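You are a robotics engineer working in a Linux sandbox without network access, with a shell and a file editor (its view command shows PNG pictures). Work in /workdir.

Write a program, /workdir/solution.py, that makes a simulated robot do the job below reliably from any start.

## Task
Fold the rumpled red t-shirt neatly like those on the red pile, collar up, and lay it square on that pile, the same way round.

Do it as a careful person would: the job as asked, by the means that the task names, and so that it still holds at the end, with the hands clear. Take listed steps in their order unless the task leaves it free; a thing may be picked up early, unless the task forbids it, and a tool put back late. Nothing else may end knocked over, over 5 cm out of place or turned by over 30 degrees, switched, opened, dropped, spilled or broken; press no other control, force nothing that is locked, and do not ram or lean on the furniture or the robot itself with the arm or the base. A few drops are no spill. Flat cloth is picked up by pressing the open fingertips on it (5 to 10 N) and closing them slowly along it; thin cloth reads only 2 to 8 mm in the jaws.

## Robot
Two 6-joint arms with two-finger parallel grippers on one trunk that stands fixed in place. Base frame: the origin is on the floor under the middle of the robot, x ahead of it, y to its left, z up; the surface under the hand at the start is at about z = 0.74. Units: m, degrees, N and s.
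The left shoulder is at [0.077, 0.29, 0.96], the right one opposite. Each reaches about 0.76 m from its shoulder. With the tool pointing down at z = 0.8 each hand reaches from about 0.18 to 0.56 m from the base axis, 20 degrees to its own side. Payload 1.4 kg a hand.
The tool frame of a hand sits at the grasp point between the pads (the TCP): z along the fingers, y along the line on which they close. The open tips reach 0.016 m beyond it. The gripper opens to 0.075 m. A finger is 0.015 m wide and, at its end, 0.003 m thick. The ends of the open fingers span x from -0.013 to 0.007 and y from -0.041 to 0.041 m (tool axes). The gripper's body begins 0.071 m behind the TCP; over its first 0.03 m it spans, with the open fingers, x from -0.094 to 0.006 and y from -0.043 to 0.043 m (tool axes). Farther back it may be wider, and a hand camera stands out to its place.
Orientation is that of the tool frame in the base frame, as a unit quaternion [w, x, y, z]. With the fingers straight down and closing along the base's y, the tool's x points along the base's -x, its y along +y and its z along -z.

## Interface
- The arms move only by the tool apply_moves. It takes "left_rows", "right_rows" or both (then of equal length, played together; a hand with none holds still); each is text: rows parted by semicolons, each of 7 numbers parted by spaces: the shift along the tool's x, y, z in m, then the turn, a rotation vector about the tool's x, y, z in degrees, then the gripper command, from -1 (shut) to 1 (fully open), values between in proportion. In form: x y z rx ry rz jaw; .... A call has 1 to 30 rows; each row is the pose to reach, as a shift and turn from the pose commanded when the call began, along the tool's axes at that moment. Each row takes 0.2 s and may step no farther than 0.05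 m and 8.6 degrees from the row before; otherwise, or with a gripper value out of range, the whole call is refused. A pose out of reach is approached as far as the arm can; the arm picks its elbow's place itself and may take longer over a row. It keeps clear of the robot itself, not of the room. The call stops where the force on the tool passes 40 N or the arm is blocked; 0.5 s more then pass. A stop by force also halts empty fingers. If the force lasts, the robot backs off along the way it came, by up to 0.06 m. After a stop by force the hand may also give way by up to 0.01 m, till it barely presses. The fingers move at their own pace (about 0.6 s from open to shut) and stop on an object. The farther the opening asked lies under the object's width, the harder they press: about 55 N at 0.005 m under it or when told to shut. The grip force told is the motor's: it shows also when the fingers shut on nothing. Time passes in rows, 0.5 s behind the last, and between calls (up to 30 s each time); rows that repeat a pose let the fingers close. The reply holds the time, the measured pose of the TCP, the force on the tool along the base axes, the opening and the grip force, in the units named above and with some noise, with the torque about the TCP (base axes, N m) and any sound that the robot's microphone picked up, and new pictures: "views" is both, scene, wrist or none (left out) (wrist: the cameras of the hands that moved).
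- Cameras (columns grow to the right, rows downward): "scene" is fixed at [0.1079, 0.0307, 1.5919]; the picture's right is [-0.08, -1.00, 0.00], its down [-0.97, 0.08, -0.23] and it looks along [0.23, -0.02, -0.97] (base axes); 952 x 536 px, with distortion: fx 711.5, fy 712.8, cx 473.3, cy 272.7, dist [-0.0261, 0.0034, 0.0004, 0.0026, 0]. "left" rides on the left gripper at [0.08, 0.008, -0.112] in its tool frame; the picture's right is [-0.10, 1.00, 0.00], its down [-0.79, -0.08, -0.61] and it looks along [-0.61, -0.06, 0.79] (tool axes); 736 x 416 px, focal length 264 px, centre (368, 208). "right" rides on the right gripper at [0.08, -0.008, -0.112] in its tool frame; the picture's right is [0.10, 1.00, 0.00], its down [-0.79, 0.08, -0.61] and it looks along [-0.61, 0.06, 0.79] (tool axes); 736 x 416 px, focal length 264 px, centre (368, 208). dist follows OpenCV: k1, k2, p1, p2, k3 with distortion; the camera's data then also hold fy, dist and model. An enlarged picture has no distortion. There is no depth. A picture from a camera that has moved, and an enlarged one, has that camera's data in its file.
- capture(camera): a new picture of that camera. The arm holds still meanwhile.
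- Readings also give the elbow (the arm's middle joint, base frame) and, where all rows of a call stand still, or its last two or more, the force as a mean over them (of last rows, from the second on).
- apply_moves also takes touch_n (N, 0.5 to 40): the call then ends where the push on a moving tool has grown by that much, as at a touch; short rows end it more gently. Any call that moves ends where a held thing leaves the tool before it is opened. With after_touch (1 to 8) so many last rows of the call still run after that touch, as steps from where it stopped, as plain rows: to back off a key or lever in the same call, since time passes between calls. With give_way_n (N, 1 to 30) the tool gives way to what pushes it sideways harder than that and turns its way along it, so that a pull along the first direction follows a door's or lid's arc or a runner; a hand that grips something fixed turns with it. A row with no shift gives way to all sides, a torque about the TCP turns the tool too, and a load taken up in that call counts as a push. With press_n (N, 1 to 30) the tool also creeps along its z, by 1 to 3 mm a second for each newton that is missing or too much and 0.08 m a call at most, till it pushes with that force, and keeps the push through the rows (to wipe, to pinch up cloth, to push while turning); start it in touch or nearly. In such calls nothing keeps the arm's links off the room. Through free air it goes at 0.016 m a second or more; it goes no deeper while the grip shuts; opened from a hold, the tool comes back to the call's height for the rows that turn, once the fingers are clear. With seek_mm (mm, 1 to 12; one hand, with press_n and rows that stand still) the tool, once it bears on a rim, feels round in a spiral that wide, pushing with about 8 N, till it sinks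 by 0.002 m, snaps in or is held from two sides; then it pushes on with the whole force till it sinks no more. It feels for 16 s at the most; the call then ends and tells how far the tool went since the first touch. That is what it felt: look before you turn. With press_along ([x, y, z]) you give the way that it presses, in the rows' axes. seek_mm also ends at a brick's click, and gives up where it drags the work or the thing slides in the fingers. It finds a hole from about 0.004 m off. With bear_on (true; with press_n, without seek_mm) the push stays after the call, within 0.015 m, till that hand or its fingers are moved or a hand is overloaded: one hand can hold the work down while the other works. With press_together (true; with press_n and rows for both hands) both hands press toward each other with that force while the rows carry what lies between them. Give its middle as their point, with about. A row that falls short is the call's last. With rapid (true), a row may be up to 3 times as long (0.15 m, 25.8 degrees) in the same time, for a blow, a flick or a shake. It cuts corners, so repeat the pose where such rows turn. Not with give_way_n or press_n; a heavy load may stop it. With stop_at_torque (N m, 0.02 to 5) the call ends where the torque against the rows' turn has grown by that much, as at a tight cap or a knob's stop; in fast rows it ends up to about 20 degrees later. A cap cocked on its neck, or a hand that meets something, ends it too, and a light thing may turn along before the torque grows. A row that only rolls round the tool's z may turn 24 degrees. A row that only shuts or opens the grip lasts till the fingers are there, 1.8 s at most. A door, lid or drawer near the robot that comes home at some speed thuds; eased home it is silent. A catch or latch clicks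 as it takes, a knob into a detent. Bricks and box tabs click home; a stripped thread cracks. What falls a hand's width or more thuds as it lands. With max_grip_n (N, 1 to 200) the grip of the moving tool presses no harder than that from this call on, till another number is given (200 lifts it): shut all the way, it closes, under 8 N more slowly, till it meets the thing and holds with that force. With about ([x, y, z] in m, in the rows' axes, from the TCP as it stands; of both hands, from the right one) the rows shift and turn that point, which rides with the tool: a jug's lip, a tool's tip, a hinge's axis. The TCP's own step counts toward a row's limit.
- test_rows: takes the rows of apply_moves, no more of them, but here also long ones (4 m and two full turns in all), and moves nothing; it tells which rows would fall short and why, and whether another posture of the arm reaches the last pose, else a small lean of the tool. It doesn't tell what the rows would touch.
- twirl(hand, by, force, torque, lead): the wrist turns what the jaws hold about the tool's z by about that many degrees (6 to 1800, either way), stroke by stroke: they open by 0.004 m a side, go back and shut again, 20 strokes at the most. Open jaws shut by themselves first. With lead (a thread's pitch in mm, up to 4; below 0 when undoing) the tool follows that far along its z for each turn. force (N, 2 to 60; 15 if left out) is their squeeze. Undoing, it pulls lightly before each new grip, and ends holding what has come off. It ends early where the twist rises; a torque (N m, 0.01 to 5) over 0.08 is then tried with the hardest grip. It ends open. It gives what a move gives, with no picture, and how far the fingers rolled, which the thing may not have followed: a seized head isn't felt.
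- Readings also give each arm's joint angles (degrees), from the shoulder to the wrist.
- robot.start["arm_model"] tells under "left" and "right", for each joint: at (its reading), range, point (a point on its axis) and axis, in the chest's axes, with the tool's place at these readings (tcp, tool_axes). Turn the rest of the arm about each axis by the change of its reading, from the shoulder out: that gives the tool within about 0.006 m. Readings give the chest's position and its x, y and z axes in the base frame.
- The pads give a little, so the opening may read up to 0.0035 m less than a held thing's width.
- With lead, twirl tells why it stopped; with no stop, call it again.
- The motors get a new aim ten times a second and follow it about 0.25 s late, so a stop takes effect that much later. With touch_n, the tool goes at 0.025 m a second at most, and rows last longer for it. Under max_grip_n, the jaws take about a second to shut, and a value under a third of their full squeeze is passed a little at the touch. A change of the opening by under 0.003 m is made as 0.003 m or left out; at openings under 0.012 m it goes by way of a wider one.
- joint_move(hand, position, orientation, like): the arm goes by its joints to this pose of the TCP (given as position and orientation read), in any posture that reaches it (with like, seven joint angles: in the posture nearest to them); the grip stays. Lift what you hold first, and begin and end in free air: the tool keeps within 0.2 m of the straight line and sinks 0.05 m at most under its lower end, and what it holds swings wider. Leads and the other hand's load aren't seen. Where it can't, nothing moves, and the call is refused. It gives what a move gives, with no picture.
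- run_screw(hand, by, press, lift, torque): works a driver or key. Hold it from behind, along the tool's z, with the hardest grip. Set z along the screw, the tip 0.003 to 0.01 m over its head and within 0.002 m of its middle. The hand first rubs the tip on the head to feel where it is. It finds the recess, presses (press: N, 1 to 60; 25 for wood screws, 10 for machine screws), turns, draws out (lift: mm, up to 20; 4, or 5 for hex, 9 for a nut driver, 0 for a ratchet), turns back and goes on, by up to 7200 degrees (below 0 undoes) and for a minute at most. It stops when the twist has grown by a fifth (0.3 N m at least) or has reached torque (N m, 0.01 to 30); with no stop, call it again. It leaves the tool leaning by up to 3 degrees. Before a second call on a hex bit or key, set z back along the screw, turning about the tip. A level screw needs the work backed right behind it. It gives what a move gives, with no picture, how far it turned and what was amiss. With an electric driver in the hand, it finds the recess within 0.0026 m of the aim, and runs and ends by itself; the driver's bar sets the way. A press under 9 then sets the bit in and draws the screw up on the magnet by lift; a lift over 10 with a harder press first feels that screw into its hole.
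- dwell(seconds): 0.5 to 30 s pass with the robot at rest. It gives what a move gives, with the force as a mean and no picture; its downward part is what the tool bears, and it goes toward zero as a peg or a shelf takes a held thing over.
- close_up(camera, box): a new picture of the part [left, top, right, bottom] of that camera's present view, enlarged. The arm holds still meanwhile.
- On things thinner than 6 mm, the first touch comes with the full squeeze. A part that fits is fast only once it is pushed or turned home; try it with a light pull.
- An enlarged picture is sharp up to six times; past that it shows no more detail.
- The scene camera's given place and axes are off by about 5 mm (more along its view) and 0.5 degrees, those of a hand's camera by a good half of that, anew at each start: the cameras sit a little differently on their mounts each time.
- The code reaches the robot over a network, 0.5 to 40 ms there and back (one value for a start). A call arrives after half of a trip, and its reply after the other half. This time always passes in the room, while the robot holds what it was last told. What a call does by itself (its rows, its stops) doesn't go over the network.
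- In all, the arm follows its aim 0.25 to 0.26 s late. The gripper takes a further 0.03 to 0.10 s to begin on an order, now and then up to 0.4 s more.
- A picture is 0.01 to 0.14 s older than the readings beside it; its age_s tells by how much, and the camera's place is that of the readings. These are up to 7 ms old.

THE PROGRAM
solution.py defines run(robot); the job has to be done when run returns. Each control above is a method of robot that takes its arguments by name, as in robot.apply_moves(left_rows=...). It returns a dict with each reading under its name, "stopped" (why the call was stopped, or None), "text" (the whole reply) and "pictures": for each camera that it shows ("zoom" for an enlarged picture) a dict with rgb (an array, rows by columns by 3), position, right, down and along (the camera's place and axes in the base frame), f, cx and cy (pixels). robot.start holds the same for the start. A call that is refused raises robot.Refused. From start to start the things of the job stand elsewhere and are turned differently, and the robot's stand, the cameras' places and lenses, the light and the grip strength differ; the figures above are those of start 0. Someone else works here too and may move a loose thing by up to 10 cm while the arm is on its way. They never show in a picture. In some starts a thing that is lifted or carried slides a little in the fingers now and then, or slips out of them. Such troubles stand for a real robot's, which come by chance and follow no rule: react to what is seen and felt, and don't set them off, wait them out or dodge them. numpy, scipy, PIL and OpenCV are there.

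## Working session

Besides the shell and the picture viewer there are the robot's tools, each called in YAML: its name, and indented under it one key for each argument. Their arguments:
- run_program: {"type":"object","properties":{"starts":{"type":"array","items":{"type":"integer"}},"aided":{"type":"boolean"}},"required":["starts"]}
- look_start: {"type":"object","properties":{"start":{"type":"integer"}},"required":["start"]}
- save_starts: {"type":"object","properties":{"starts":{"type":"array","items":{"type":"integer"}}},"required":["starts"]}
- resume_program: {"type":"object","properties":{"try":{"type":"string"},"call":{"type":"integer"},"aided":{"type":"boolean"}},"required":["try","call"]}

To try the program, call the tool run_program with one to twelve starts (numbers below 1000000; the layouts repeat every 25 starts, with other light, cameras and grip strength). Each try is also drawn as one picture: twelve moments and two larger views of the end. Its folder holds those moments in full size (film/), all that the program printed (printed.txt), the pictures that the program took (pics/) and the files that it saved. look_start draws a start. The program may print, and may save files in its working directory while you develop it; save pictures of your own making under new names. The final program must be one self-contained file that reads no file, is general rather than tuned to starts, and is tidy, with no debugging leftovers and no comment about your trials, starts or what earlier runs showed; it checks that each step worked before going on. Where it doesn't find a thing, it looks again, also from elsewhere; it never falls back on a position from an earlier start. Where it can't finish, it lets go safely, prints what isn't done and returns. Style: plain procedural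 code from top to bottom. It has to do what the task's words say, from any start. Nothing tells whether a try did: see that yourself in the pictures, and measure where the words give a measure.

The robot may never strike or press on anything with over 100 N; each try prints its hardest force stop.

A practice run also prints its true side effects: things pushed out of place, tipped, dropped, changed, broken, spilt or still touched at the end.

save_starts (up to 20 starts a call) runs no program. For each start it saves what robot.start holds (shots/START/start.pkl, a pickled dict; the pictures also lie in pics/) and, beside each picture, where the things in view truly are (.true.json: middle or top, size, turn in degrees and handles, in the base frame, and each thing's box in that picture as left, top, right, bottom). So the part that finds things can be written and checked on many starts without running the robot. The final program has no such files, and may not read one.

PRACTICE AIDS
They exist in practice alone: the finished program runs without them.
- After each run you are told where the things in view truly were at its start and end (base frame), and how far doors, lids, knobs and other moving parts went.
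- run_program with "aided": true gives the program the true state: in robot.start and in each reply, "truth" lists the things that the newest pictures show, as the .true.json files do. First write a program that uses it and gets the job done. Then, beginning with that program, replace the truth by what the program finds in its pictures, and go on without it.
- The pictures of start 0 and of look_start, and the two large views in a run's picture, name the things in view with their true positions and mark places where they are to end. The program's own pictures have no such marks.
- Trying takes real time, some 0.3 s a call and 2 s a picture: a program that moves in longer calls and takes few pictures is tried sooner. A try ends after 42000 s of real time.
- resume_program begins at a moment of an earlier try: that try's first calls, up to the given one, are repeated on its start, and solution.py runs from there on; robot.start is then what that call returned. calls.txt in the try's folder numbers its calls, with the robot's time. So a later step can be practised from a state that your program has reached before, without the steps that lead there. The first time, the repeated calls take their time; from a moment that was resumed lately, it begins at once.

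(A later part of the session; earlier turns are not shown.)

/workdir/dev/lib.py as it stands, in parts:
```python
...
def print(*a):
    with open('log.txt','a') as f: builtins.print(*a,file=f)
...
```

```bash
cd /workdir; cat src/g_steps*
```

```text
# ---------------------------------------------------------------- opening the shirt

def cuff_of(shirt, sleeve):
    """Where to pinch a sleeve: a little within its outermost corner."""
    corner = sleeve[np.argmax(length(sleeve - shirt["points"].mean(0)))]
    return corner + 0.033 * unit(unit(sleeve.mean(0) - corner) + unit(shirt["points"].mean(0) - corner))


def rim_of(shirt, angle):
    """Where to pinch the shirt's outermost part in a direction."""
    corner = shirt["points"][np.argmax(shirt["points"] @ way(angle))]
    return corner + 0.021 * unit(shirt["points"][length(shirt["points"] - corner) < 0.05].mean(0) - corner)


def open_heap(shirt):
    """Draws aside the cloth that covers a peeping cuff, takes that cuff as well, and spreads the shirt by the two."""
    if area(shirt["mask"]) > 0.05 or not shirt["pale"] or len(shirt["pale"][0]) > 900 or len(state["steps"]) > 1:
        return False
    park()
    peeping = shirt["pale"][0].mean(0)
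    outward = heading(peeping - shirt["points"].mean(0))
    cover = rim_of(shirt, outward + 42)
    dbg("OPEN HEAP", outward, cover)  # dbg
    if grasp(shirt, {"right": cover}, grip_stance({"right": cover}, outward + 67, 0.03, ())[0]):
        angles = outward + np.arange(100, 161, 10)
        ends = cover + 0.19 * way(angles)
        end = ends[np.argmin(reach_cost("right", ends, 0.1) + lack(ends[:, 0] - 0.25) + np.arange(len(ends)) * 0.15)]
        yaw = state["right"][3]
        move(raised(present(["right"]), 0.058), stance({"right": pose_at(end, 0.103, yaw - 40)})[0])
        chart = chart_beside_pile(take_picture("scene"))
        found = patches((chart >= PALE) & (length(GRID - peeping) < 0.25), 0.008)
        shirt = describe(chart, found[0]) if found else None
        keep("look", chart=chart, mask=found[0] if found else None)  # dbg
        if holds("right") and shirt and shirt["pale"]:
            cuff = cuff_of(shirt, shirt["pale"][0])
            if grasp(shirt, {"left": cuff}, grip_stance({"left": cuff}, outward + 12, 0.03, ())[0]):
                hang_and_lay(BY_CORNERS, plan(present(), BY_CORNERS, 1, [((0, 0.18), (0.3, -0.01), 55)])[0], 1)
    let_go()
    return True


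def spread_by_cuffs(shirt):
    """Hangs the shirt by its cuffs, or by a shoulder whose sleeve is hidden, and lays it down with its front up."""
    frame = shirt["frame"]
    if frame is None:
        return False
    sleeves = [[part for part in shirt["pale"] if 400 < len(part) < 4000
                and length(into(frame, part.mean(0)) - [0.07, 0.17 * side]) < 0.1] for side in (1, -1)]
    if not all(sleeves) and shirt["neck"] is None or not any(sleeves) and state["steps"][-1:] != [lay_on_pile]:
        return False
    cuffs = [cuff_of(shirt, parts[0]) if parts else rim_of(shirt, frame[2] + turn) for parts, turn in zip(sleeves, (55, -55))]
    points, cost = assign([cuffs])
    dbg("CUFFS", points, cost, list(map(len, sleeves)))  # dbg
    if cost > 45 or length(cuffs[0] - cuffs[1]) < 0.14:
        return False
    side, lay = -1 if points["left"] is cuffs[0] else 1, BY_CUFFS if all(sleeves) else BY_RIM
    for hand, point in points.items():
        point -= max(length(point + state["offset"] - BASE[hand][:2]) - 0.645, 0) * way(bearing(hand, point))
    start = frame_between(points)
    end = plan(points, lay, side, [((0.27, 0.14), (0.27, -0.14), 0)])[0]
    return relay(shirt, points, start[2] - 0.4 * np.clip(start[2], -60, 60), 0.035 if any(sleeves) else 0.018, lay, side, end)


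def smooth_by_hem(shirt):
    """Hangs the shirt by the corners of its hem, which lays it down flat."""
    if shirt["frame"] is None:
        return False
    frame, places = straightened(shirt, np.arange(-0.17, -0.02, 0.02))
    widths = np.ptp(sections_in_view(shirt, frame, np.arange(-0.18, -0.05, 0.02))[1], axis=1)
    if widths.min() < 0.255 or widths.max() > 0.35:
        return False
    corners = []
    for side in (1, -1):
        at = section(places, 1, side * 0.12)[0] + 0.021
        corners.append(out_of(frame, [at, side * (max(side * section(places, 0, at)) - 0.014)]))
    points, cost = assign([corners])
    dbg("HEM", points, cost)  # dbg
    if cost > 30 or length(corners[0] - corners[1]) < 0.21:
        return False
    lines = [((0.37, side * 0.08), (0, side * 0.085))[::order] + (0,) for side in (1, -1) for order in (1, -1)]
    side = trailing_side(points, shirt)
    return relay(shirt, points, frame[2], 0.045, BY_HEM, side, plan(points, BY_HEM, side, lines)[0],
                 left=HEM_LAYERS, right=HEM_LAYERS)


def shake_out(shirt):
    """Hangs a shirt of no known shape by two places of its rim, and turns it over if it lies open with its back up.

    What trails farthest after a lay is a corner. Hung by corner after corner, the shirt falls open.
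    """
    rim = [rim_of(shirt, angle) for angle in range(0, 360, 15)]
    last, corner = state["shaken"] if state["steps"][-1:] == [shake_out] else (None, None)
    back_up = area(shirt["mask"]) > 0.095 and sum(map(len, shirt["pale"])) > 0.8 * len(shirt["points"])
    choices = []
    for i, j in zip(*np.triu_indices(len(rim), 1)):
        points, cost = assign([(rim[i], rim[j])])
        cost -= 80 * min(length(rim[i] - rim[j]), 0.27)
        cost -= 60 * abs(into(frame_between(points), shirt["points"].mean(0))[0]) * (3 if back_up else 1)
        old, new = sorted(HANDS, key=lambda hand: 0 if last is None else into(last, points[hand])[0])
        if last is not None:
            cost += 30 * min(length(points[old] - corner), 0.15) * (not back_up) - 90 * into(last, points[new])[0]
        choices.append((cost, points, new))
    for _, points, new in sorted(choices, key=lambda choice: choice[0])[:40:8]:
        dbg("SHAKE", points, new, back_up, area(shirt["mask"]))  # dbg
        start, side = frame_between(points), trailing_side(points, shirt) * (-1 if back_up else 1)
        end = plan(points, BY_RIM, side, [((0, k * 0.17), (0.3, 0))[::k] + (k * 60,) for k in (1, -1)])[0]
        state["shaken"] = end + [0, 0, 90 - 90 * side], out_of(end, [0, SIDE[new] * 0.17])
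        if relay(shirt, points, start[2], 0.03, BY_RIM, side, end):
            return True
    return False


def draw_near(shirt):
    """Drags the shirt with one hand to where both hands can reach it."""
    places = GRID[::10, ::10].reshape(-1, 2)
    cost = sum(reach_cost(hand, places - [0.08, 0]) + (length(places - BASE[hand][:2]) / 0.3) ** 2 for hand in HANDS)
    cost += lack(inside(state["table"], TABLE_SIZE, places) - 0.12) + lack(-inside(state["pile"], FOLDED_SIZE, places) - 0.14)
    end = places[cost.argmin()]
    choices = [(hand, rim_of(shirt, angle)) for hand in HANDS for angle in range(0, 360, 30)]
    for hand, point in sorted(choices, key=lambda c: reach_cost(*c, 0, bearing(*c)) + 30 * length(c[1] - end)):
        goals = grip_stance({hand: point}, bearing(hand, point), 0.04, ())[0]
        if goals is None:
            continue
        dbg("DRAW", hand, point, end)  # dbg
        if grasp(shirt, {hand: point}, goals):
            yaw = state[hand][3] + bearing(hand, end) - bearing(hand, point)
            move(*stances({hand: pose_at(at, height, yaw)} for at, height in ((point, 0.07), ((point + end) / 2, 0.15), (end, 0.04))))
        let_go()
        return True
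    return False


# ---------------------------------------------------------------- folding it

def fold_line(places, neck, side):
    """Where to pinch shoulder and hem on one side of the shirt, if that side lies open all along."""
    rims = np.array([max(side * section(places, 0, at)) - side * neck[1] for at in (0.13, -0.03, -0.09, -0.15, -0.195)])
    shoulder, hem = neck[1] + side * (SIDE_FOLD + np.array([0, rims[-1] - HALF_BODY + 0.002]))
    line = np.array([(section(places, 1, shoulder)[1] - 0.019, shoulder), (section(places, 1, hem)[0] + 0.022, hem)])
    dbg("line?", side, rims, line.ravel())  # dbg
    straight = np.ptp(rims[1:]) < 0.022 and abs(rims[1:].mean() - HALF_BODY) < 0.025
    return line if straight and rims[0] > 0.12 and line[0, 0] - line[1, 0] > 0.34 else None


def fold_sides(shirt):
    """Hangs a shirt that lies at its full length from one fold line and lays it to and fro, which turns both sides under."""
    if shirt["neck"] is None:
        return False
    frame, places = straightened(shirt, np.arange(-0.19, -0.02, 0.02))
    neck = into(frame, shirt["neck"])
    dbg("flat?", neck, np.array([np.ptp(section(places, 0, at)) for at in (-0.2, -0.14, -0.08, -0.03)]))  # dbg
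    if neck[0] < 0.14 or abs(neck[1]) > 0.05 or any(abs(into(frame, part.mean(0))[1]) < 0.06 for part in shirt["pale"] if len(part) > 600):
        return False
    lines = [line for line in (fold_line(places, neck, side) for side in (1, -1)) if line is not None]
    if len(lines) < 2 and state["steps"][-1:] != [smooth_by_hem]:
        return False
    choices = []
    for line in lines:
        for upper, lower in (HANDS, HANDS[::-1]):
            points = dict(zip((upper, lower), out_of(frame, line)))
            cost = pair_cost(points["left"], points["right"], 0, frame[2])
            if cost > 35:
                continue
            side = trailing_side(points, shirt)
            grips = [((0.03, 0), (0.13, 0))[::side * SIDE[upper]] + (0,)]
            end, trouble = plan(points, TO_AND_FRO, side, grips, upper)
            choices.append((cost + trouble, points, side, end, {lower: TWO_LAYERS}))
            dbg("SIDES", frame, points, cost, trouble)  # dbg
    choices.sort(key=lambda choice: choice[0])
    return any(relay(shirt, points, frame[2], 0.038, TO_AND_FRO, side, end, **needs) for _, points, side, end, needs in choices)


def as_strip(shirt):
    """The frame in the middle of the last fold, and the width there, if the shirt lies as a strip with its neck in the middle."""
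    if shirt["neck"] is None:
        return None
    frame, places = straightened(shirt, np.arange(-0.2, 0.13, 0.02))
    widths = np.ptp(sections_in_view(shirt, frame, np.arange(-0.21, 0.1, 0.03))[1], axis=1)
    ends, neck = section(places, 1, 0), into(frame, shirt["neck"])
    dbg("strip?", frame, shirt["frame"], "widths", widths, "ends", ends, "neck", neck, [len(p) for p in shirt["pale"]])  # dbg
    if np.abs(widths - STRIP_WIDTH).max() > 0.035 or abs(neck[1]) > 0.022 or ends[0] > -0.225:
        return None
    across = section(places, 0, LAST_FOLD)
    return np.r_[out_of(frame, [LAST_FOLD, across.mean()]), frame[2]], np.ptp(across)


# ---------------------------------------------------------------- laying it on the pile

def slide_pile(goal):
    """Pushes the pile sideways to the goal, with both fingertips against its lowest shirt."""
    pile = np.r_[state["pile"][:2], goal[2]]
    shift = into(pile, goal[:2])[1]
    if abs(shift) < 0.025:
        return True
    side = np.sign(shift)
    edge = -side * (FOLDED_SIZE[1] / 2 + 0.006) - 0.007
    push = pile[2] + 90 * side
    poses = [{"right": np.r_[out_of(pile, [0.008, edge + at]) + state["offset"], TABLE + height, wrap(push + 180), (28 if side < 0 else 8) * way(push), 0.075]}
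             for at, height in ((-0.035 * side, 0.09), (-0.03 * side, 0.015), (shift, 0.015), (shift - 0.04 * side, 0.03))]
    dbg("SLIDE", pile, shift)  # dbg
    travel(poses[0])
    del state["pile"]
    move(poses[1], dict(poses[2], step=0.015), poses[2])
    went = into(pile, measured("right")[:2] - state["offset"])[1] - edge
    state["pile"] = np.r_[out_of(pile, [0, side * max(side * went, 0)]), pile[2]]
    park(poses[3:])
    follow_pile(take_picture("scene"))
    dbg("slid", state["pile"], into(goal, state["pile"][:2]))  # dbg
    return abs(into(goal, state["pile"][:2])[1]) < 0.04


def within_reach(frame, height, span):
    """The frame, drawn back by up to 0.04 m till both hands reach."""
    for back in np.arange(0, 0.041, 0.004):
        wishes = side_by_side(ahead_of(frame, -back), height, span, dict.fromkeys(HANDS, 0))
        if all(length(wishes[hand][:3] - BASE[hand]) < 0.776 for hand in HANDS):
            break
    return ahead_of(frame, -back)


def over_pile(target, span):
    """The (frame, height, span)s of the lay onto the pile, whose frame as the hands reckon is the target."""
    pile = target - np.r_[state["offset"], 0]
    return [(within_reach(ahead_of(pile, ahead), height, span), height, span) for ahead, height in ONTO_PILE]


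def front_marks(chart, frame):
    """How far ahead the neck lies in a frame about the chest, and how far aside the neck and the tip of the sails."""
    necks = patches((chart == PALE) & (length(GRID - out_of(frame, [0.08, 0])) < 0.075), 0.0003)
    if not necks or (chart[grown(necks[0], 2)] == UNSEEN).any():
        return None
    neck = into(frame, GRID[necks[0]]).mean(0)
    white = into(frame, GRID[(chart == OTHER) & (length(GRID - out_of(frame, neck - [0.078, 0])) < 0.045)])
    tip = white[white[:, 0] > white[:, 0].max() - 0.015].mean(0) if len(white) > 10 else neck
    return np.array([neck[0], (neck[1] + tip[1]) / 2])


def across_strip(fold, width):
    """The places and poses for pinching the strip on its last fold, so that the jaws catch the turned-under sides too.

    These sides hang straight when they are held near their middles, so the hands go as far in as there is room for
    them. They keep farther apart if the strip has to be turned far, since their fingers then twist the cloth.
    """
    choices = []
    for inset in np.arange(0.03, 0.054 - 0.00013 * abs(wrap(fold[2] - state["pile"][2])), 0.005):
        span = width - 2 * inset
        points = {hand: out_of(fold, [0, SIDE[hand] * span / 2]) for hand in HANDS}
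        goals, cost = grip_stance(points, fold[2] + 90, 0.075, over_pile(berth(), span)[::4], 6, (30, 10))
        choices.append((cost + 1000 * (goals is None) - 2000 * inset, points, goals))
    dbg("insets", [round(c[0]) for c in choices])  # dbg
    return min(choices, key=lambda choice: choice[0])[1:]


def carrying(path, twists, leans):
    """The legs of a move through (frame, height, span)s on which the hands keep their yaws and leans toward the cloth."""
    all_wishes = [side_by_side(frame, height, span, twists) for frame, height, span in path]
    for wishes, (frame, _, _) in zip(all_wishes, path):
        for hand in HANDS:
            wishes[hand][4:6] = out_of(np.r_[0, 0, frame[2]], leans[hand])
    return stances(all_wishes, 6)


def carry_to_pile(shirt, points, goals, target):
    """Lifts the strip across its middle, so that it hangs doubled, and lays it on the pile, collar first."""
    dbg("ONTO PILE", frame_between(points), target)  # dbg
    wanted = [0.071, into(frame_between(points), (shirt["neck"] + shirt["frame"][:2]) / 2)[1] - 0.003]
    if not grasp(shirt, points, goals, left=THREE_LAYERS, right=THREE_LAYERS):
        return False
    start, _, twists = hold()
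    span = length(between(*map(measured, HANDS))[:2]) + 0.001 + 0.00012 * abs(target[2] - start[2])
    leans = {hand: into(np.r_[0, 0, start[2]], state[hand][4:6]) + [20, 0] for hand in HANDS}
    lift = [(start, 0.03, span), (start, 0.25, span), ((start + ahead_of(target, ONTO_PILE[0][0])) / 2, 0.28, span)]
    legs = carrying(lift + over_pile(target, span), twists, leans)
    if not (move(*legs[1:4]) and all(map(holds, HANDS))):
        if any(map(holds, HANDS)):
            move(*legs[2::-1])
        return False
    legs = legs[3:]
    for tries_left in (2, 1, 0):
        move(*legs)
        marks = front_marks(chart_of(take_picture("scene"), PILE_HEIGHT + 0.022), state["pile"])
        keep("laid", scene=state["last"], pile=state["pile"])  # dbg
        dbg("marks", marks, "wanted", wanted)  # dbg
        if marks is None or np.abs(marks - wanted).max() < 0.012 or not tries_left or not all(map(holds, HANDS)):
            break
        move(*legs[::-1])
        target = np.r_[out_of(target, np.clip(0.8 * (wanted - marks), -0.03, 0.03)), target[2]]
        legs = carrying(over_pile(target, span), twists, leans)
    return True


def outline_on_pile(picture, frame, height):
    """What a picture shows around the pile, and the mask of the cloth there."""
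    chart = chart_of(picture, height)
    found = patches((chart >= PALE) & (inside(frame, FOLDED_SIZE, GRID) > -0.06), 0.01)
    return chart, found[0] if found else inside(frame, FOLDED_SIZE, GRID) > -0.1


def judge(before, after):
    """Compares pictures of the pile without and with the shirt, taken from the same place.

    Gives the worst miss of size, place or shape as a share of what is allowed, and where the fold lies on the pile.
    """
    boat = find_print(*outline_on_pile(before, state["pile"], PILE_HEIGHT))[0]
    frame = state["pile"] if boat is None else ahead_of(boat, HULL_TO_MIDDLE)
    bare = into(frame, GRID[outline_on_pile(before, frame, PILE_HEIGHT - 0.008)[1]])
    bare = bare[np.abs(bare[:, 1]) < min(bare[:, 1].max() + 0.01, 0.001 - bare[:, 1].min())]
    middle, scale = (bare.min(0) + bare.max(0)) / 2, np.clip(FOLDED_SIZE / np.ptp(bare, axis=0), 0.9, 1.1)
    chart, mask = outline_on_pile(after, frame, PILE_HEIGHT + 0.016)
    grid = (into(frame, GRID) - middle) * scale
    places, hull = grid[mask], grid[mask & (chart == BLUE)]
    low, high = np.transpose([np.percentile(places[:, 0], [0.5, 99.5]), np.percentile(places[:, 1], [0.1, 99.9])])
    fold = np.array([low[0], section(places, 0, low[0] + 0.04).mean()])
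    light = from_above(after, cv2.blur(after["rgb"][..., 1], (3, 3)), PILE_HEIGHT + 0.016)
    neckline = grid[(light > 1.4 * value_at(light, GRID - 0.007 * way(frame[2])) + 5) & (length(grid - [0.09, 0]) < 0.055)]
    if len(neckline) < 20 or len(hull) < 60:
        return np.inf, fold
    neck = np.median(neckline[neckline[:, 0] < np.percentile(neckline[:, 0], 2) + 0.012], 0)
    sides = np.median([section(places, 0, at) for at in np.arange(-0.08, 0.08, 0.01)], 0)
    sticks_out = max(sides[0] - low[1], high[1] - sides[1])
    misses = np.abs(np.r_[high - low - FOLDED_SIZE, low + FOLDED_SIZE / 2, high - FOLDED_SIZE / 2,
                          neck - (low + high) / 2 - [0.073, 0], 0.9 * (np.median(hull, 0) + [0.075, 0])])
    dbg("JUDGE size", (high - low) * 1000, "low", low * 1000, "high", high * 1000, "out", round(sticks_out * 1000), "neck", neck * 1000, "hull", np.median(hull, 0) * 1000, "miss", round(misses.max() * 1000), scale * 100)  # dbg
    return max(misses.max() / MOST_MISS, sticks_out / MOST_STICKING_OUT), fold


def lay_on_pile(shirt):
    """Brings the pile within reach and a shirt that lies as a strip onto it, and notes how neatly it lies there."""
    strip = as_strip(shirt)
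    points, goals = across_strip(*strip) if strip else (None, None)
    if goals is None:
        return False
    state["extra"] = {"strip zoom": zoom(shirt["points"]), "fold": strip[0]}  # dbg
    slide_pile(berth())
    post = {"right": overlook("right", state["pile"], FOLDED_SIZE + 0.06)}
    travel(post)
    before = take_picture("right")
    target = np.r_[(feel_for_pile() + state["pile"][:2] + state["offset"] / 2) / 2, state["pile"][2] - 1]
    state["covered"] = carry_to_pile(shirt, points, goals, target)
    let_go()
    if state["covered"]:
        state["extra"]["zoom"] = zoom(out_of(state["pile"], [(a, b) for a in (-0.14, 0.14) for b in (-0.13, 0.13)]))  # dbg
        travel(post)
        state["miss"], fold = judge(before, take_picture("right"))
        keep("final", before=before, after=state["last"], **state.pop("extra"))  # dbg
        state["fold"] = np.r_[out_of(target, np.clip(fold, [-0.12, -0.03], [-0.1, 0.03])), target[2]]
    return True


def take_off_pile():
    """Takes the folded shirt by its fold and lays it on the table again."""
    fold = state["fold"] - np.r_[state["offset"], 0]
    points = {hand: out_of(fold, [0.028, SIDE[hand] * 0.055]) for hand in HANDS}
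    dbg("TAKE OFF", fold)  # dbg
    end = plan(points, BY_FOLD, 1, [((0.2, 0.06), (0.2, -0.06), 90)])[0]
    goals = grip_stance(points, fold[2] + 90, 0.05, [(end, 0.02, 0.11)], inward=(30, 10), floor=PILE_HEIGHT)[0]
    if goals and travel(stance(raised(goals, 0.06))[0]) and gather(goals, out_of(fold, [0.2, 0]), dict.fromkeys(HANDS, TWO_LAYERS)):
        hang_and_lay(BY_FOLD, end, 1)
        state["covered"] = False
    let_go()
    return not state["covered"]


# ---------------------------------------------------------------- the whole job

def fold_and_stack():
    """Takes the most advanced step that the shirt is ready for, till it lies neatly on the pile. Gives what is left undone, or None."""
    for rounds_left in range(MOST_ROUNDS, 0, -1):
        shirt = look() or look()
        if time.time() - T0 > 6300: return "time"  # dbg
        if shirt is None:
            return "the shirt was not found on the table"
        steps = [step for step in (lay_on_pile, fold_sides, smooth_by_hem, spread_by_cuffs, open_heap) if state["steps"][-3:].count(step) < 2]
        taken = next((step for step in steps + [shake_out, draw_near] if step(shirt)), None)
        if state["misfits"] != 1 or taken is None:
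            state["steps"].append(taken)
        if state["steps"][-2:] == [None, None]:
            return "the shirt lies out of the hands' reach"
        if not state["covered"]:
            continue
        if V("redo") and state["steps"].count(lay_on_pile) == 1: state["miss"] = 9  # dbg
        if state["miss"] <= 1:
            return None
        if time.time() - T0 > 5000: return "time"  # dbg
        if rounds_left < 10 or not (take_off_pile() or take_off_pile()):
            return "the shirt is on the pile, but does not lie neatly"
    return "the shirt is not folded and lies on the table"


def run(robot):
    state.clear()
    state.update({"robot": robot, "reply": robot.start, "offset": np.zeros(2), "bias": {hand: np.zeros(3) for hand in HANDS},
                  "doubt": 0.015, "misfits": 0, "mounts": {}, "first red": {}, "covered": False, "steps": []})
    for hand in HANDS:
        state[hand] = measured(hand)
        picture, axes = robot.start["pictures"][hand], tool_axes(state[hand])[0]
        state["mounts"][hand] = (picture["position"] - state[hand][:3]) @ axes, camera_axes(picture) @ axes, picture["f"]
    if not survey():
        print("Not done: the pile of folded shirts was not found.")
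        return
    home = state["pile"]
    slides = length(berth() - home) > 0
    undone = fold_and_stack()
    if slides and not (slide_pile(home) or slide_pile(home)):
        print("Not done: the pile is not back in its place.")
    park()
    print(f"Not done: {undone}." if undone else "Done: the shirt lies folded on the pile.")
def zoom(points):  # dbg
    c, r, _ = project(state["scene"], np.c_[points, np.full(len(points), 0.77)])  # dbg
    box = [int(max(c.min() - 10, 0)), int(max(r.min() - 10, 0)), int(min(c.max() + 10, 951)), int(min(r.max() + 10, 535))]  # dbg
    if box[2] - box[0] > 60 and box[3] - box[1] > 60: return dict(state["robot"].close_up(camera="scene", box=box)["pictures"]["zoom"])  # dbg
```

```bash
cd /workdir; cat /tmp/x0.py; cat dev/xx.sh dev/xv.py dev/build.sh dev/jv.py dev/lv.py dev/st.py; cat /tmp/j.py; ls runs | tail -30
```

```text
def where(name, frame):
    for cam in ("scene", "left", "right"):
        t = [t for t in state["robot"].capture(camera=cam).get("truth", []) if t["name"] == "red t-shirt"]
        if t: break
    else: return
    t = t[0]
    P = np.array(t["own_corners"] + [t[k] for k in t if k not in ("own_corners", "box", "size") and isinstance(t[k], list) and len(t[k]) == 3])
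    if name == "before": dbg(t)
    dbg("WHERE", name, *[(np.r_[into(frame, p[:2]), p[2] - TABLE] * 1000).round().astype(int) for p in P])
def across_strip(fold, width):
    span = width - 2 * X["inset"]
    points = {hand: out_of(fold + [0, 0, X.get("skew", 0)], [0, SIDE[hand] * span / 2]) for hand in HANDS}
    goals, cost = grip_stance(points, fold[2] + 90, X.get("open", 0.075), over_pile(berth(), span)[::4], 6, X.get("inward", (30, 10)))
    return points, goals
def carry_to_pile(shirt, points, goals, target):
    dbg("ONTO PILE", frame_between(points), target, X)
    where("before", frame_between(points))
    if not grasp(shirt, points, goals, left=THREE_LAYERS, right=THREE_LAYERS):
        return False
    start, _, twists = hold()
    span = length(between(*map(measured, HANDS))[:2]) + 0.001
    more = X.get("more", 0.00012) * abs(target[2] - start[2])
    dbg("span", span, more, state["bias"])
    leans = {hand: into(np.r_[0, 0, start[2]], state[hand][4:6]) + [X.get("fwd", 20), 0] for hand in HANDS}
    for h in HANDS:
        if h in X: leans[h] = np.array([X[h][0], -SIDE[h] * X[h][1]], float)
    lift = [(start, 0.03, span), (start, 0.25, span + more * X.get("early", 1)), ((start + ahead_of(target, ONTO_PILE[0][0])) / 2, 0.28, span + more)]
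    legs = carrying(lift + over_pile(target, span + more), twists, leans)
    where("pinched", start)
    for i, part in enumerate((legs[1:2], legs[2:3], legs[3:4], legs[4:5], legs[5:6], legs[6:])):
        move(*part); where(str(i), hold()[0])
        if i in (0, 2, 5): snap(str(i))
    keep("laid", scene=take_picture("scene"), pile=state["pile"])
    return True
def run(robot):
    lay_on_pile(resume(robot, "050_start3014/k17_look.pkl"))
#!/bin/bash
(cat /tmp/x0.py; echo "X = dict($1)") > /tmp/x.py; /workdir/dev/x.sh; date
import sys,glob,pickle; sys.path.insert(0,'/workdir'); sys.path.insert(0,'/workdir/dev')
import numpy as np, cv2, lv, solution as S, os
d=sorted(glob.glob('/workdir/runs/*'))[-1]
os.system(f"grep -A60 ONTO {d}/log.txt | grep -v register | /workdir/dev/f 200")
k=pickle.load(open(glob.glob(d+'/k*final.pkl')[-1],'rb')); S.state.update(k['state'])
im=cv2.imread(d+'/snaps.png'); z=cv2.resize(lv.box(lv.top(k['zoom'],S.state['pile'],0.058),d[-13:]),None,fx=1.65,fy=1.65)
side=np.zeros((max(im.shape[0],495),495,3),np.uint8); side[:495]=z; im=np.pad(im,((0,side.shape[0]-im.shape[0]),(0,0),(0,0)))
cv2.imwrite('/workdir/pics/a.png',cv2.resize(np.hstack([im,side]),None,fx=.75,fy=.75,interpolation=cv2.INTER_AREA))
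#!/bin/bash
cd /workdir; cat src/?_*.py > solution.py
#!/usr/bin/env python3
"""jv.py glob cols: before/after wrist pictures of the pile from above, with the judged outline"""
import sys,glob,pickle; sys.path.insert(0,'/workdir'); sys.path.insert(0,'/workdir/dev')
import numpy as np, cv2, solution as S, u
S.dbg=lambda *a: print(*[np.round(x) if isinstance(x,np.ndarray) else x for x in a])
def top(p,fr,z,n=320):
    g=np.stack(np.meshgrid((n/2-np.arange(n))*.001,(n/2-np.arange(n))*.001,indexing='ij'),-1)
    c,r,_=S.project(p,np.dstack([S.out_of(fr,g),np.full((n,n),S.TABLE+z)]))
    return cv2.remap(p['rgb'],c.astype(np.float32),r.astype(np.float32),cv2.INTER_CUBIC)[...,::-1].copy()
T=[]
for f in sorted(glob.glob(f'/workdir/runs/{sys.argv[1]}/k*_final.pkl')):
    d=pickle.load(open(f,'rb')); S.state.clear(); S.state.update(d['state']); print(f.split('/')[3],end=' ')
    S.judge(d['before'],d['after'])
    fr=S.find_pile(d['before']); fr=S.state['pile'] if fr is None else fr
    print('   eye',S.into(fr,d['before']['position'][:2]),d['before']['position'][2])
    for p,z in ((d['before'],0.042),(d['after'],0.051)):
        im=top(p,fr,z); cv2.rectangle(im,(160-91,160-111),(160+91,160+111),(0,255,0),1); cv2.putText(im,f.split('/')[3][4:],(2,12),0,0.45,(0,0,0),1); T.append(im)
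u.tile(T,int(sys.argv[2]),'/workdir/pics/a.png')
#!/usr/bin/env python3
"""lv.py glob: per run: strip, held lays on the pile (scene), final scene zoom, final wrist"""
import sys,glob,pickle; sys.path.insert(0,'/workdir'); sys.path.insert(0,'/workdir/dev')
import numpy as np, cv2, solution as S, u
def top(p,fr,z,n=300,res=.001):
    g=np.stack(np.meshgrid((n/2-np.arange(n))*res,(n/2-np.arange(n))*res,indexing='ij'),-1)
    c,r,_=S.project(p,np.dstack([S.out_of(fr,g),np.full((n,n),S.TABLE+z)]))
    im=cv2.remap(p['rgb'],c.astype(np.float32),r.astype(np.float32),cv2.INTER_CUBIC)[...,::-1].copy()
    return cv2.convertScaleAbs(im,alpha=170/max(np.median(im[80:150,110:190,2]),60))
def box(im,t): cv2.rectangle(im,(150-91,150-111),(150+91,150+111),(0,255,0),1); cv2.putText(im,t,(2,14),0,0.5,(255,0,0),1); return im
if __name__=='__main__':
  T=[]; n=int(sys.argv[2])
  for d in sorted(glob.glob(f'/workdir/runs/{sys.argv[1]}')):
    row=[]; name=d.split('start')[1]
    for f in sorted(glob.glob(d+'/k*_laid.pkl')*(len(sys.argv)<4)+glob.glob(d+'/k*_final.pkl')):
        k=pickle.load(open(f,'rb')); S.state.clear(); S.state.update(k['state']); pile=S.state['pile']
        if 'scene' in k: row.append(box(top(k['scene'],pile,0.052),name+' held'))
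        else:
            if k.get('zoom'): row.append(box(top(k['zoom'],pile,0.052),name+' end'))
            if 'after' in k: fr=S.find_pile(k['before']); row.append(box(top(k['after'],pile if fr is None else fr,0.052),name+' wrist'))
    T+=row+([row[0]*0]*(-len(row)%n) if row and len(sys.argv)<4 else [])
  u.tile(T,n,'/workdir/pics/a.png')
"""st.py glob: per lay: strip zoom, held lays, end"""
import sys,glob,pickle; sys.path.insert(0,'/workdir'); sys.path.insert(0,'/workdir/dev')
import numpy as np, cv2, solution as S, u
def top(p,fr,z,H=440,W=300,res=.001):
    g=np.stack(np.meshgrid((H/2-np.arange(H))*res,(W/2-np.arange(W))*res,indexing='ij'),-1)
    c,r,_=S.project(p,np.dstack([S.out_of(fr,g),np.full((H,W),S.TABLE+z)]))
    return cv2.remap(p['rgb'],c.astype(np.float32),r.astype(np.float32),cv2.INTER_CUBIC)[...,::-1].copy()
T=[]; n=int(sys.argv[2])
for d in sorted(sum([glob.glob(f'/workdir/runs/{g}') for g in sys.argv[1].split(',')],[])):
    name=d.split('start')[1]; row=[]
    for f in sorted(glob.glob(d+'/k*_laid.pkl')+glob.glob(d+'/k*_final.pkl')):
        k=pickle.load(open(f,'rb')); S.state.clear(); S.state.update(k['state']); pile=S.state['pile']
        if 'scene' in k: row.append(top(k['scene'],pile,0.058))
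        else:
            s=top(k['strip zoom'],k['fold'],0.006) if k.get('strip zoom') else row[0]*0
            cv2.putText(s,name,(2,14),0,0.5,(255,0,0),1)
            T+=[s,row[0],row[-1],top(k['zoom'],pile,0.058) if k.get('zoom') else row[0]*0]; row=[]
u.tile(T,n,'/workdir/pics/a.png')
import glob,pickle,sys,numpy as np,os
sys.path.insert(0,'/workdir'); import solution as S
S.dbg=lambda *a: print(*[np.round(x) if isinstance(x,np.ndarray) else x for x in a])
for f in sorted(glob.glob('/workdir/runs/04[5689]_*/k*final.pkl')):
    k=pickle.load(open(f,'rb')); S.state.update(k['state']); print(f.split('start')[1][:5],end=' '); S.judge(k['before'],k['after'])
for f in sorted(glob.glob('/workdir/runs/04[68]_*/k*laid.pkl')):
    k=pickle.load(open(f,'rb')); S.state.update(k['state']); print(f.split('start')[1],[S.front_marks(S.chart_of(k['scene'],S.PILE_HEIGHT+h),k['pile']) for h in (0.012,0.022)])
047_start1306
047_start1309
047_start1312
047_start1322
047_start1702
047_start1715
048_start1306
048_start1309
048_start1312
048_start1322
048_start1702
048_start1715
049_start2008
049_start2013
049_start2014
049_start2019
049_start2020
049_start2022
050_start3009
050_start3014
050_start3019
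050_start3020
050_start3022
050_start3711
051_start3014
052_start3014
053_start3014
054_start3014
055_start3014
056_start3014
```

```bash
cd /workdir; dev/build.sh; python3 dev/st.py '048_start1309,048_start1322,049_start2014,049_start2019,049_start2022,050_start3009,050_start3019' 8; python3 -c "
import cv2; im=cv2.imread('/workdir/pics/a.png'); print(im.shape); cv2.imwrite('/workdir/pics/a.png',cv2.resize(im,None,fx=.7,fy=.7,interpolation=cv2.INTER_AREA))"; for r in 048_start1309 048_start1322 049_start2014 049_start2019 049_start2022 050_start3009 050_start3014 050_start3019 050_start3022 050_start3020 050_start3711; do echo $r; grep -B8 'ONTO PILE' runs/$r/log.txt | grep -E 'ONTO' | head -2 | cut -c1-120; grep -B3 insets runs/$r/log.txt | head -4 | cut -c1-160; done
```

```text
(1320, 2400, 3)
048_start1309
[3512|121.2] ONTO PILE [  0.409   0.251 -60.985] [ 0.654  0.019 45.99 ]
[3486|113.2] stance {'left': array([ 29., -22., -12.]), 'right': array([29., 35., 19.])} [(21, 1), (97, 75), (217, 117), (275, 175)]
[3487|113.2] stance {'left': array([ 29., -22., -12.]), 'right': array([29., 35., 19.])} [(26, 1), (105, 78), (224, 124), (284, 184)]
[3487|113.2] stance {'left': array([ 29., -22., -12.]), 'right': array([29., 35., 19.])} [(30, 2), (109, 80), (232, 132), (292, 192)]
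[3487|113.2] insets [-46, -52, -59, -64, -70]
048_start1322
049_start2014
[2802|218.9] ONTO PILE [  0.388   0.258 -64.714] [ 0.664  0.035 45.929]
[2782|211.6] strip? [  0.405   0.225 -64.714] [  0.41    0.228 -60.63 ] widths [0.193 0.184 0.184 0.183 0.186 0.184 0.179 0.176 0.171 0.168 0.163 0.158] ends [-
[2783|211.6] stance {'left': array([ 25., -23., -11.]), 'right': array([34., 29., 20.])} [(20, 3), (62, 42), (220, 120), (251, 151)]
[2783|211.6] stance {'left': array([ 25., -23., -11.]), 'right': array([30., 30., 17.])} [(20, 1), (65, 44), (224, 124), (256, 156)]
[2783|211.6] insets [-40, -50]
049_start2019
049_start2022
[5069|382.6] ONTO PILE [  0.388   0.27  -51.735] [ 0.575  0.023 45.729]
[5051|375.5] stance {'left': array([ 38., -20., -15.]), 'right': array([38., 24., 19.])} [(20, 0), (216, 116), (77, 73), (271, 171)]
[5051|375.5] stance {'left': array([ 38., -20., -15.]), 'right': array([38., 27., 22.])} [(20, 1), (217, 117), (84, 80), (279, 179)]
[5051|375.5] stance {'left': array([ 38., -20., -15.]), 'right': array([38., 27., 22.])} [(20, 1), (219, 119), (187, 87), (288, 188)]
[5051|375.5] insets [-40, -50, -60]
050_start3009
[2031|119.0] ONTO PILE [  0.41    0.249 -60.99 ] [ 0.654  0.022 46.56 ]
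[2022|112.4] strip? [  0.427   0.216 -60.99 ] [  0.431   0.218 -59.462] widths [0.178 0.181 0.178 0.176 0.173 0.171 0.169 0.166 0.164 0.16  0.155] ends [-0.251 
[2022|112.4] stance {'left': array([ 29., -17., -10.]), 'right': array([29., 31., 17.])} [(12, 1), (89, 75), (202, 102), (259, 159)]
[2022|112.4] stance {'left': array([ 29., -17., -10.]), 'right': array([29., 31., 17.])} [(13, 1), (91, 77), (209, 109), (268, 168)]
[2022|112.4] insets [-48, -57]
050_start3014
[2432|145.6] ONTO PILE [  0.39    0.259 -64.085] [ 0.657  0.031 45.571]
[4247|338.9] ONTO PILE [  0.391   0.249 -61.409] [ 0.657  0.03  45.822]
[2424|139.0] strip? [  0.406   0.226 -64.085] [  0.411   0.228 -63.681] widths [0.175 0.176 0.172 0.168 0.166 0.163 0.162 0.159 0.155 0.151 0.148] ends [-0.246 
[2424|139.0] stance {'left': array([ 26., -22., -11.]), 'right': array([26., 36., 17.])} [(18, 1), (70, 50), (228, 128), (261, 161)]
[2424|139.0] stance {'left': array([ 26., -22., -11.]), 'right': array([26., 36., 17.])} [(23, 1), (76, 52), (235, 135), (270, 170)]
[2424|139.0] insets [-42, -47]
050_start3019
[2251|120.2] ONTO PILE [ 0.436  0.178 31.947] [ 0.653  0.037 46.169]
[2243|113.2] stance {'left': array([-58.,  19., -30.]), 'right': array([-72.,  -8.,  24.])} [(70, 54), (71, 53), (56, 47), (55, 47)]
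[2243|113.2] stance {'left': array([-58.,  21., -34.]), 'right': array([-72.,  -8.,  24.])} [(74, 56), (74, 54), (56, 49), (54, 47)]
[2243|113.2] stance {'left': array([-58.,  21., -34.]), 'right': array([-72.,  -9.,  28.])} [(79, 58), (82, 58), (58, 51), (53, 47)]
[2243|113.2] insets [-5, -16, -25, -36, -47]
050_start3022
[5008|521.3] ONTO PILE [  0.394   0.272 -53.391] [ 0.578  0.02  45.612]
[4996|513.0] stance {'left': array([ 37., -20., -15.]), 'right': array([37., 28., 21.])} [(21, 1), (206, 106), (200, 100), (289, 189)]
[4996|513.0] stance {'left': array([ 37., -20., -15.]), 'right': array([37., 32., 24.])} [(20, 1), (209, 109), (208, 108), (295, 195)]
[4996|513.0] stance {'left': array([ 37., -24., -18.]), 'right': array([37., 32., 24.])} [(20, 1), (209, 109), (216, 116), (301, 201)]
[4996|513.0] insets [-39, -50, -60]
050_start3020
[2236|121.3] ONTO PILE [ 0.469  0.016 16.206] [ 0.43  -0.315  2.61 ]
[2214|105.0] stance {'left': array([-74.,  11., -38.]), 'right': array([-74.,  -7.,  24.])} [(18, 12), (18, 12), (6, 1), (5, 0)]
[2214|105.0] stance {'left': array([-74.,  10., -34.]), 'right': array([-74.,  -8.,  29.])} [(19, 13), (19, 13), (7, 1), (5, 0)]
[2215|105.0] stance {'left': array([-74.,  11., -38.]), 'right': array([-74.,  -8.,  29.])} [(22, 15), (21, 15), (16, 10), (6, 0)]
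[2215|105.0] insets [-56, -65, -75, -85, -94]
050_start3711
[2126|116.3] ONTO PILE [ 0.466  0.019 16.774] [ 0.432 -0.344  0.598]
[3831|276.1] ONTO PILE [ 0.471  0.021 16.433] [ 0.432 -0.344  0.534]
[2117|110.5] stance {'left': array([-73.,  10., -34.]), 'right': array([-73.,  -7.,  24.])} [(28, 9), (28, 9), (6, 1), (5, 0)]
[2118|110.5] stance {'left': array([-73.,  12., -38.]), 'right': array([-73.,  -7.,  24.])} [(33, 11), (33, 11), (7, 1), (6, 0)]
[2118|110.5] stance {'left': array([-73.,  12., -38.]), 'right': array([-73.,  -9.,  29.])} [(39, 13), (38, 13), (14, 7), (7, 0)]
[2118|110.5] insets [-56, -65, -75, -84, -93]
```

View /workdir/pics/a.png

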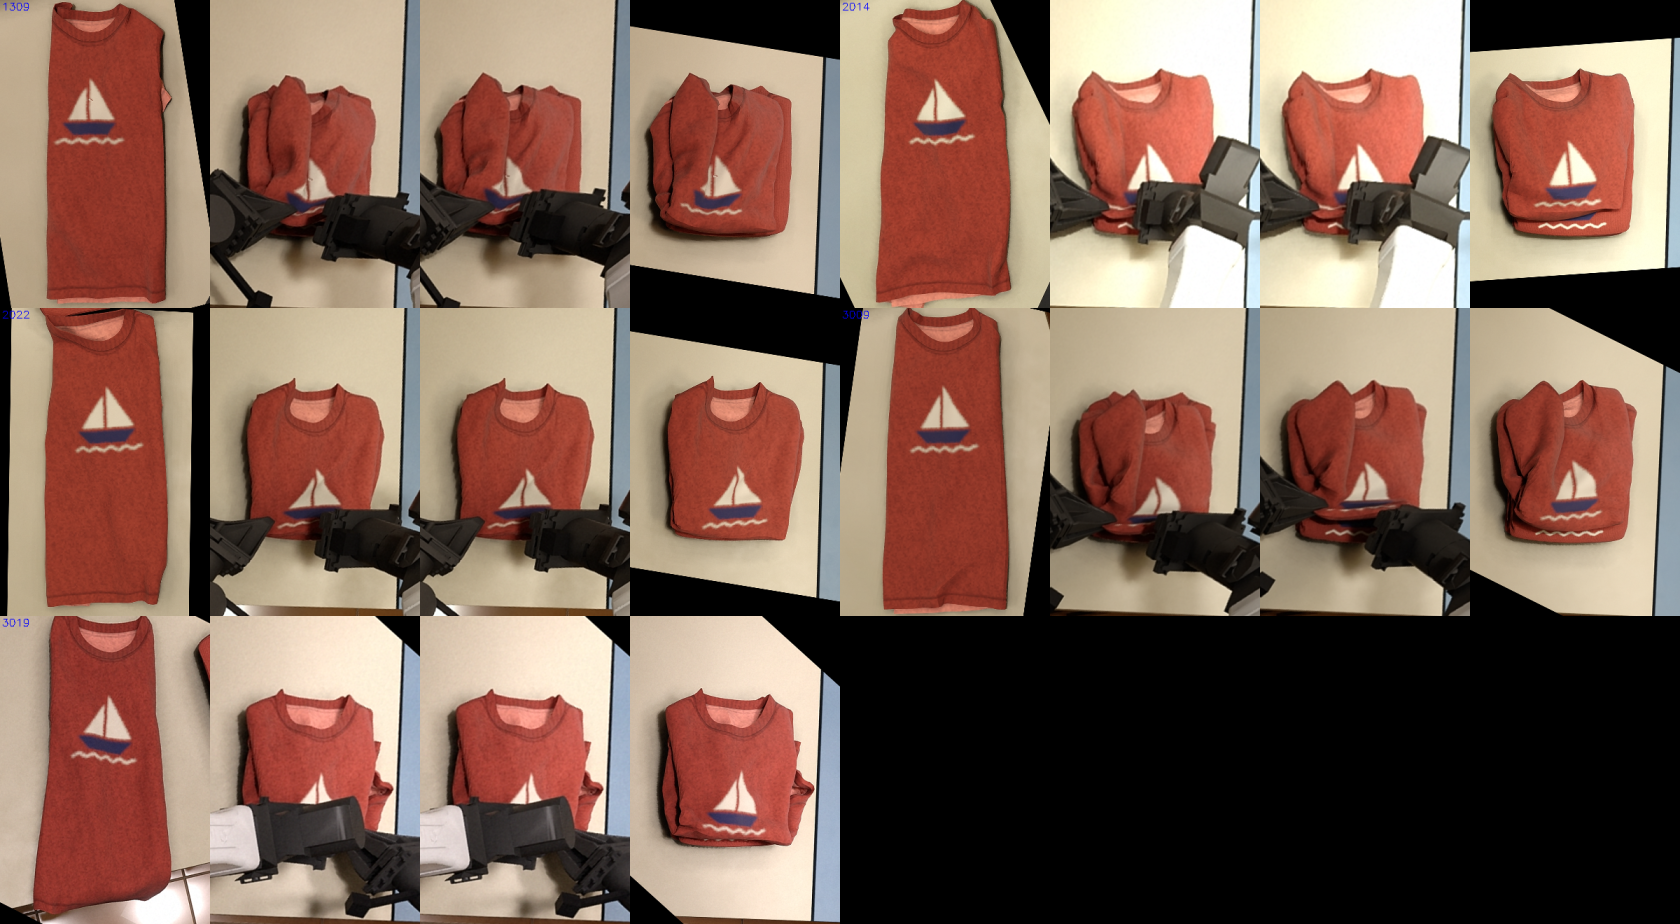

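```bash
cd /workdir; cat dev/x.sh dev/exp_head.py dev/f; for r in runs/05[1-6]_*; do grep -E 'ONTO|JUDGE' $r/log.txt | cut -c1-220; done; grep -A60 ONTO runs/056*/log.txt | dev/f 230
```

```text
#!/bin/bash
cd /workdir; (cat src/?_*.py; echo; cat dev/exp_head.py /tmp/x.py) > solution.py; python3 -c "import solution"

def resume(robot, pkl):
    k = pickle.load(open("/workdir/runs/" + pkl, "rb"))
    state.clear(); state.update(k["state"]); state.update(robot=robot, steps=[], kept=0)
    state["reply"] = robot.start
    return describe(k["chart"], k["mask"])
SNAPS = []
def snap(name):
    tip = (measured("left") + measured("right"))[:3] / 2
    c, r, _ = project(state["scene"], tip[None])
    box = [int(max(c[0] - 170, 0)), int(max(r[0] - 130, 0)), int(min(c[0] + 170, 951)), int(min(r[0] + 130, 535))]
    row = [state["robot"].capture(camera=h)["pictures"][h]["rgb"] for h in HANDS] + [state["robot"].close_up(camera="scene", box=box)["pictures"]["zoom"]["rgb"]]
    row = np.hstack([cv2.resize(i[..., ::-1], (w, 330), interpolation=cv2.INTER_AREA) for i, w in zip(row, (584, 584, 432))])
    cv2.putText(row, name, (4, 20), 0, 0.7, (0, 255, 0), 2); SNAPS.append(row); cv2.imwrite("snaps.png", np.vstack(SNAPS))
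#!/bin/bash
sed -E 's/array//g; s/ +/ /g; s/([^0-9])0\./\1./g; s/\[ /[/g; s/ \]/]/g; s/([0-9])\.([] ,])/\1\2/g; s/, / /g' | cut -c1-${1:-250}
[1025|145.4] ONTO PILE [  0.39    0.259 -64.085] [ 0.657  0.031 45.571]
[1369|172.1] JUDGE size [230.356 211.371] low [-116.939 -103.186] high [113.417 108.185] out 10 neck [ 88.459 -30.018] hull [-62.723   7.632] miss 33 [90.    94.331]
[8|145.3] ONTO PILE [  0.39    0.259 -64.085] [ 0.657  0.032 45.571] {'inset': 0.05, 'early': 0}
[226|170.8] JUDGE size [236.417 220.602] low [-116.774 -110.896] high [119.643 109.706] out 16 neck [ 84.653 -39.921] hull [-62.739   9.431] miss 39 [90.   94.76]
[6|145.3] ONTO PILE [  0.39    0.259 -64.085] [ 0.657  0.031 45.571] {'inset': 0.024, 'early': 0, 'inward': (5, 5), 'more': 8e-05}
[199|171.0] JUDGE size [223.415 208.631] low [-116.953  -96.823] high [106.463 111.807] out 9 neck [81.362 -6.101] hull [-62.551  12.648] miss 27 [90.    94.347]
[6|145.3] ONTO PILE [  0.39    0.259 -68.085] [ 0.657  0.031 45.571] {'inset': 0.028, 'early': 0, 'inward': (5, 5), 'more': 8e-05, 'skew': -4}
[209|171.8] JUDGE size [225.751 206.198] low [-115.801  -99.037] high [109.95  107.161] out 11 neck [ 84.727 -10.629] hull [-67.006  12.647] miss 24 [90.   94.76]
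[5|145.2] ONTO PILE [  0.39    0.259 -64.085] [ 0.657  0.031 45.571] {'inset': 0.04, 'early': 0, 'inward': (30, 10), 'more': 8e-05, 'left': (0, 60), 'right': (0, 30)}
[191|170.3] JUDGE size [236.035 212.645] low [-117.607 -110.294] high [118.428 102.35 ] out 13 neck [ 87.96  -32.172] hull [-65.228   8.028] miss 31 [90.    93.307]
[6|145.3] ONTO PILE [  0.39    0.259 -72.085] [ 0.657  0.032 45.571] {'inset': 0.035, 'early': 0, 'inward': (30, 10), 'more': 8e-05, 'skew': -8}
[317|173.1] JUDGE size [230.133 197.344] low [-118.27   -88.421] high [111.863 108.923] out 2 neck [93.27  13.684] hull [-62.33  17.52] miss 23 [90.    94.748]
[6|145.3] ONTO PILE [.39 .259 -72.085] [.657 .032 45.571] {'inset': .035 'early': 0 'inward': (30 10) 'more': 8e-05 'skew': -8}
[6|145.3] {'name': 'red t-shirt' 'centre': [.402 .244 .75] 'corners': [[.229 .405 .747] [.427 .041 .752] [.536 .081 .744] [.377 .482 .753]] 'top_z': .774 'own_corners': [[.321 .455 .742] [.275 .423 .742] [.474 .168 .748] [.455 .17
[6|145.3] WHERE before [-208 -6 2] [-191 -59 2] [112 51 8] [99 36 7] [18 6 10] [212 47 6]
[8|147.9] |l [.493 .3 .801] [26 . -.] e=[3 -3 1] F=[-.6 -.2 2.8] w=.0749 |r [.279 .234 .801] [27 . 30] e=[-2 -2 1] F=[-4.6 -9.0 1.7] w=.075 
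[9|147.9] register left offset [-.005 .009 .] [1 -. -1.1] fit .88
[9|147.9] register right offset [.001 .015 .003] [-2.4 1.5 -.7] fit .81
[9|147.9] !! arms .0
[10|149.5] |l [.434 .283 .789] [26 -17 -12] e=[. . .] F=[5.0 .3 -.1] w=.0749 |r [.333 .253 .792] [30 29 22] e=[. . .] F=[3.5 7.0 .6] w=.075 ['right hand out of reach approached as far as the arm can: row 5 (row 5: the arm would me
[26|150.8] |l [.428 .283 .75] [26 -23 -12] e=[-5 -1 8] F=[-6.7 .0 7.2] w=.0749 |r [.353 .272 .762] [29 37 24] e=[11 15 20] F=[-3.0 -7.7 13.8] w=.0749 
[56|152.5] |l [.424 .281 .751] [26 -24 -12] e=[-7 -2 8] F=[-7.9 -.7 4.4] w=.0058 |r [.355 .274 .763] [28 39 25] e=[15 18 20] F=[.7 5.8 8.4] w=.0066 
[68|153.2] |l [.43 .284 .765] [26 -23 -12] e=[-3 . -.] F=[2.1 .8 -1.6] w=.0058 |r [.348 .262 .767] [30 36 22] e=[5 5 2] F=[-2.6 -3.8 .2] w=.0066 
[68|153.2] span .09456002924424964 .009319681626729937 {'left': ([-.003 -.003 .008]) 'right': ([.003 .003 .014])}
[72|153.2] WHERE pinched [-181 20 2] [-172 -43 2] [87 46 7] [74 32 6] [10 10 12] [182 27 5]
[99|155.2] |l [.427 .285 .996] [29 10 -30] e=[-3 2 -2] F=[6.6 2.8 2.8] w=.0058 |r [.344 .256 .999] [30 50 30] e=[-2 -2 -5] F=[-.9 -6.1 -3.2] w=.0064 
[100|155.2] WHERE 0 [-39 98 83] [-21 13 62] [-6 78 150] [-36 45 108] [-7 26 172] [29 59 69]
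[154|158.2] |l [.564 .245 1.029] [75 29 -31] e=[-6 -. 1] F=[-10.5 -4.7 -5.3] w=.0056 |r [.551 .155 1.04] [112 40 52] e=[-2 4 6] F=[-4.6 -1.4 -1.2] w=.0062 
[156|158.2] WHERE 1 [-14 90 109] [-3 -1 88] [2 74 183] [-29 44 145] [-2 27 206] [26 50 103]
[194|160.4] |l [.667 .124 1.016] [99 78 -9] e=[-2 6 -8] F=[3.0 -1.3 .7] w=.0054 |r [.74 .066 1.035] [131 67 55] e=[-10 14 6] F=[-16.5 -5.6 1.8] w=.0061 
[195|160.4] WHERE 2 [22 84 94] [22 -31 81] [36 75 172] [-5 41 138] [27 28 199] [54 27 101]
[215|161.7] |l [.669 .121 .971] [102 79 -.] e=[-1 2 -5] F=[.4 -1.4 1.1] w=.0054 |r [.742 .064 .987] [139 57 64] e=[-9 11 5] F=[.1 3.0 2.4] w=.0061 
[216|161.7] WHERE 3 [23 84 50] [28 -24 43] [34 77 127] [-7 43 92] [26 27 153] [51 34 55]
[244|163.5] |l [.637 .088 .911] [98 79 -10] e=[-1 2 -6] F=[2.0 -.5 .2] w=.0054 |r [.711 .029 .922] [145 38 53] e=[-8 9 -.] F=[2.9 4.1 -.8] w=.0051 
[245|163.5] WHERE 4 [80 71 42] [73 -25 43] [54 79 76] [27 44 51] [36 29 102] [97 43 10]
[275|165.1] |l [.557 .008 .802] [90 80 -19] e=[. 5 -.] F=[1.8 -1.1 2.9] w=.0054 |r [.633 -.05 .816] [142 39 44] e=[-4 13 8] F=[-.4 3.8 2.0] w=.0051 
[276|165.1] WHERE 5 [176 80 52] [177 -36 55] [126 73 73] [138 42 56] [89 24 61] [189 31 43]
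[313|169.8] |l [.195 .56 .961] [90 . -.] e=[-5 . 1] F=[-.2 .6 .1] w=.0344 |r [.14 -.578 .956] [-4 . .] e=[-. 2 -4] F=[1.5 -3.4 1.1] w=.0341 
[317|173.1] |r [.618 -.085 1.025] [-61 30 50] e=[. 2 2] F=[-7.2 .1 -1.9] w=.0 
[317|173.1] JUDGE size [230.133 197.344] low [-118.27 -88.421] high [111.863 108.923] out 2 neck [93.27 13.684] hull [-62.33 17.52] miss 23 [90 94.748]
```

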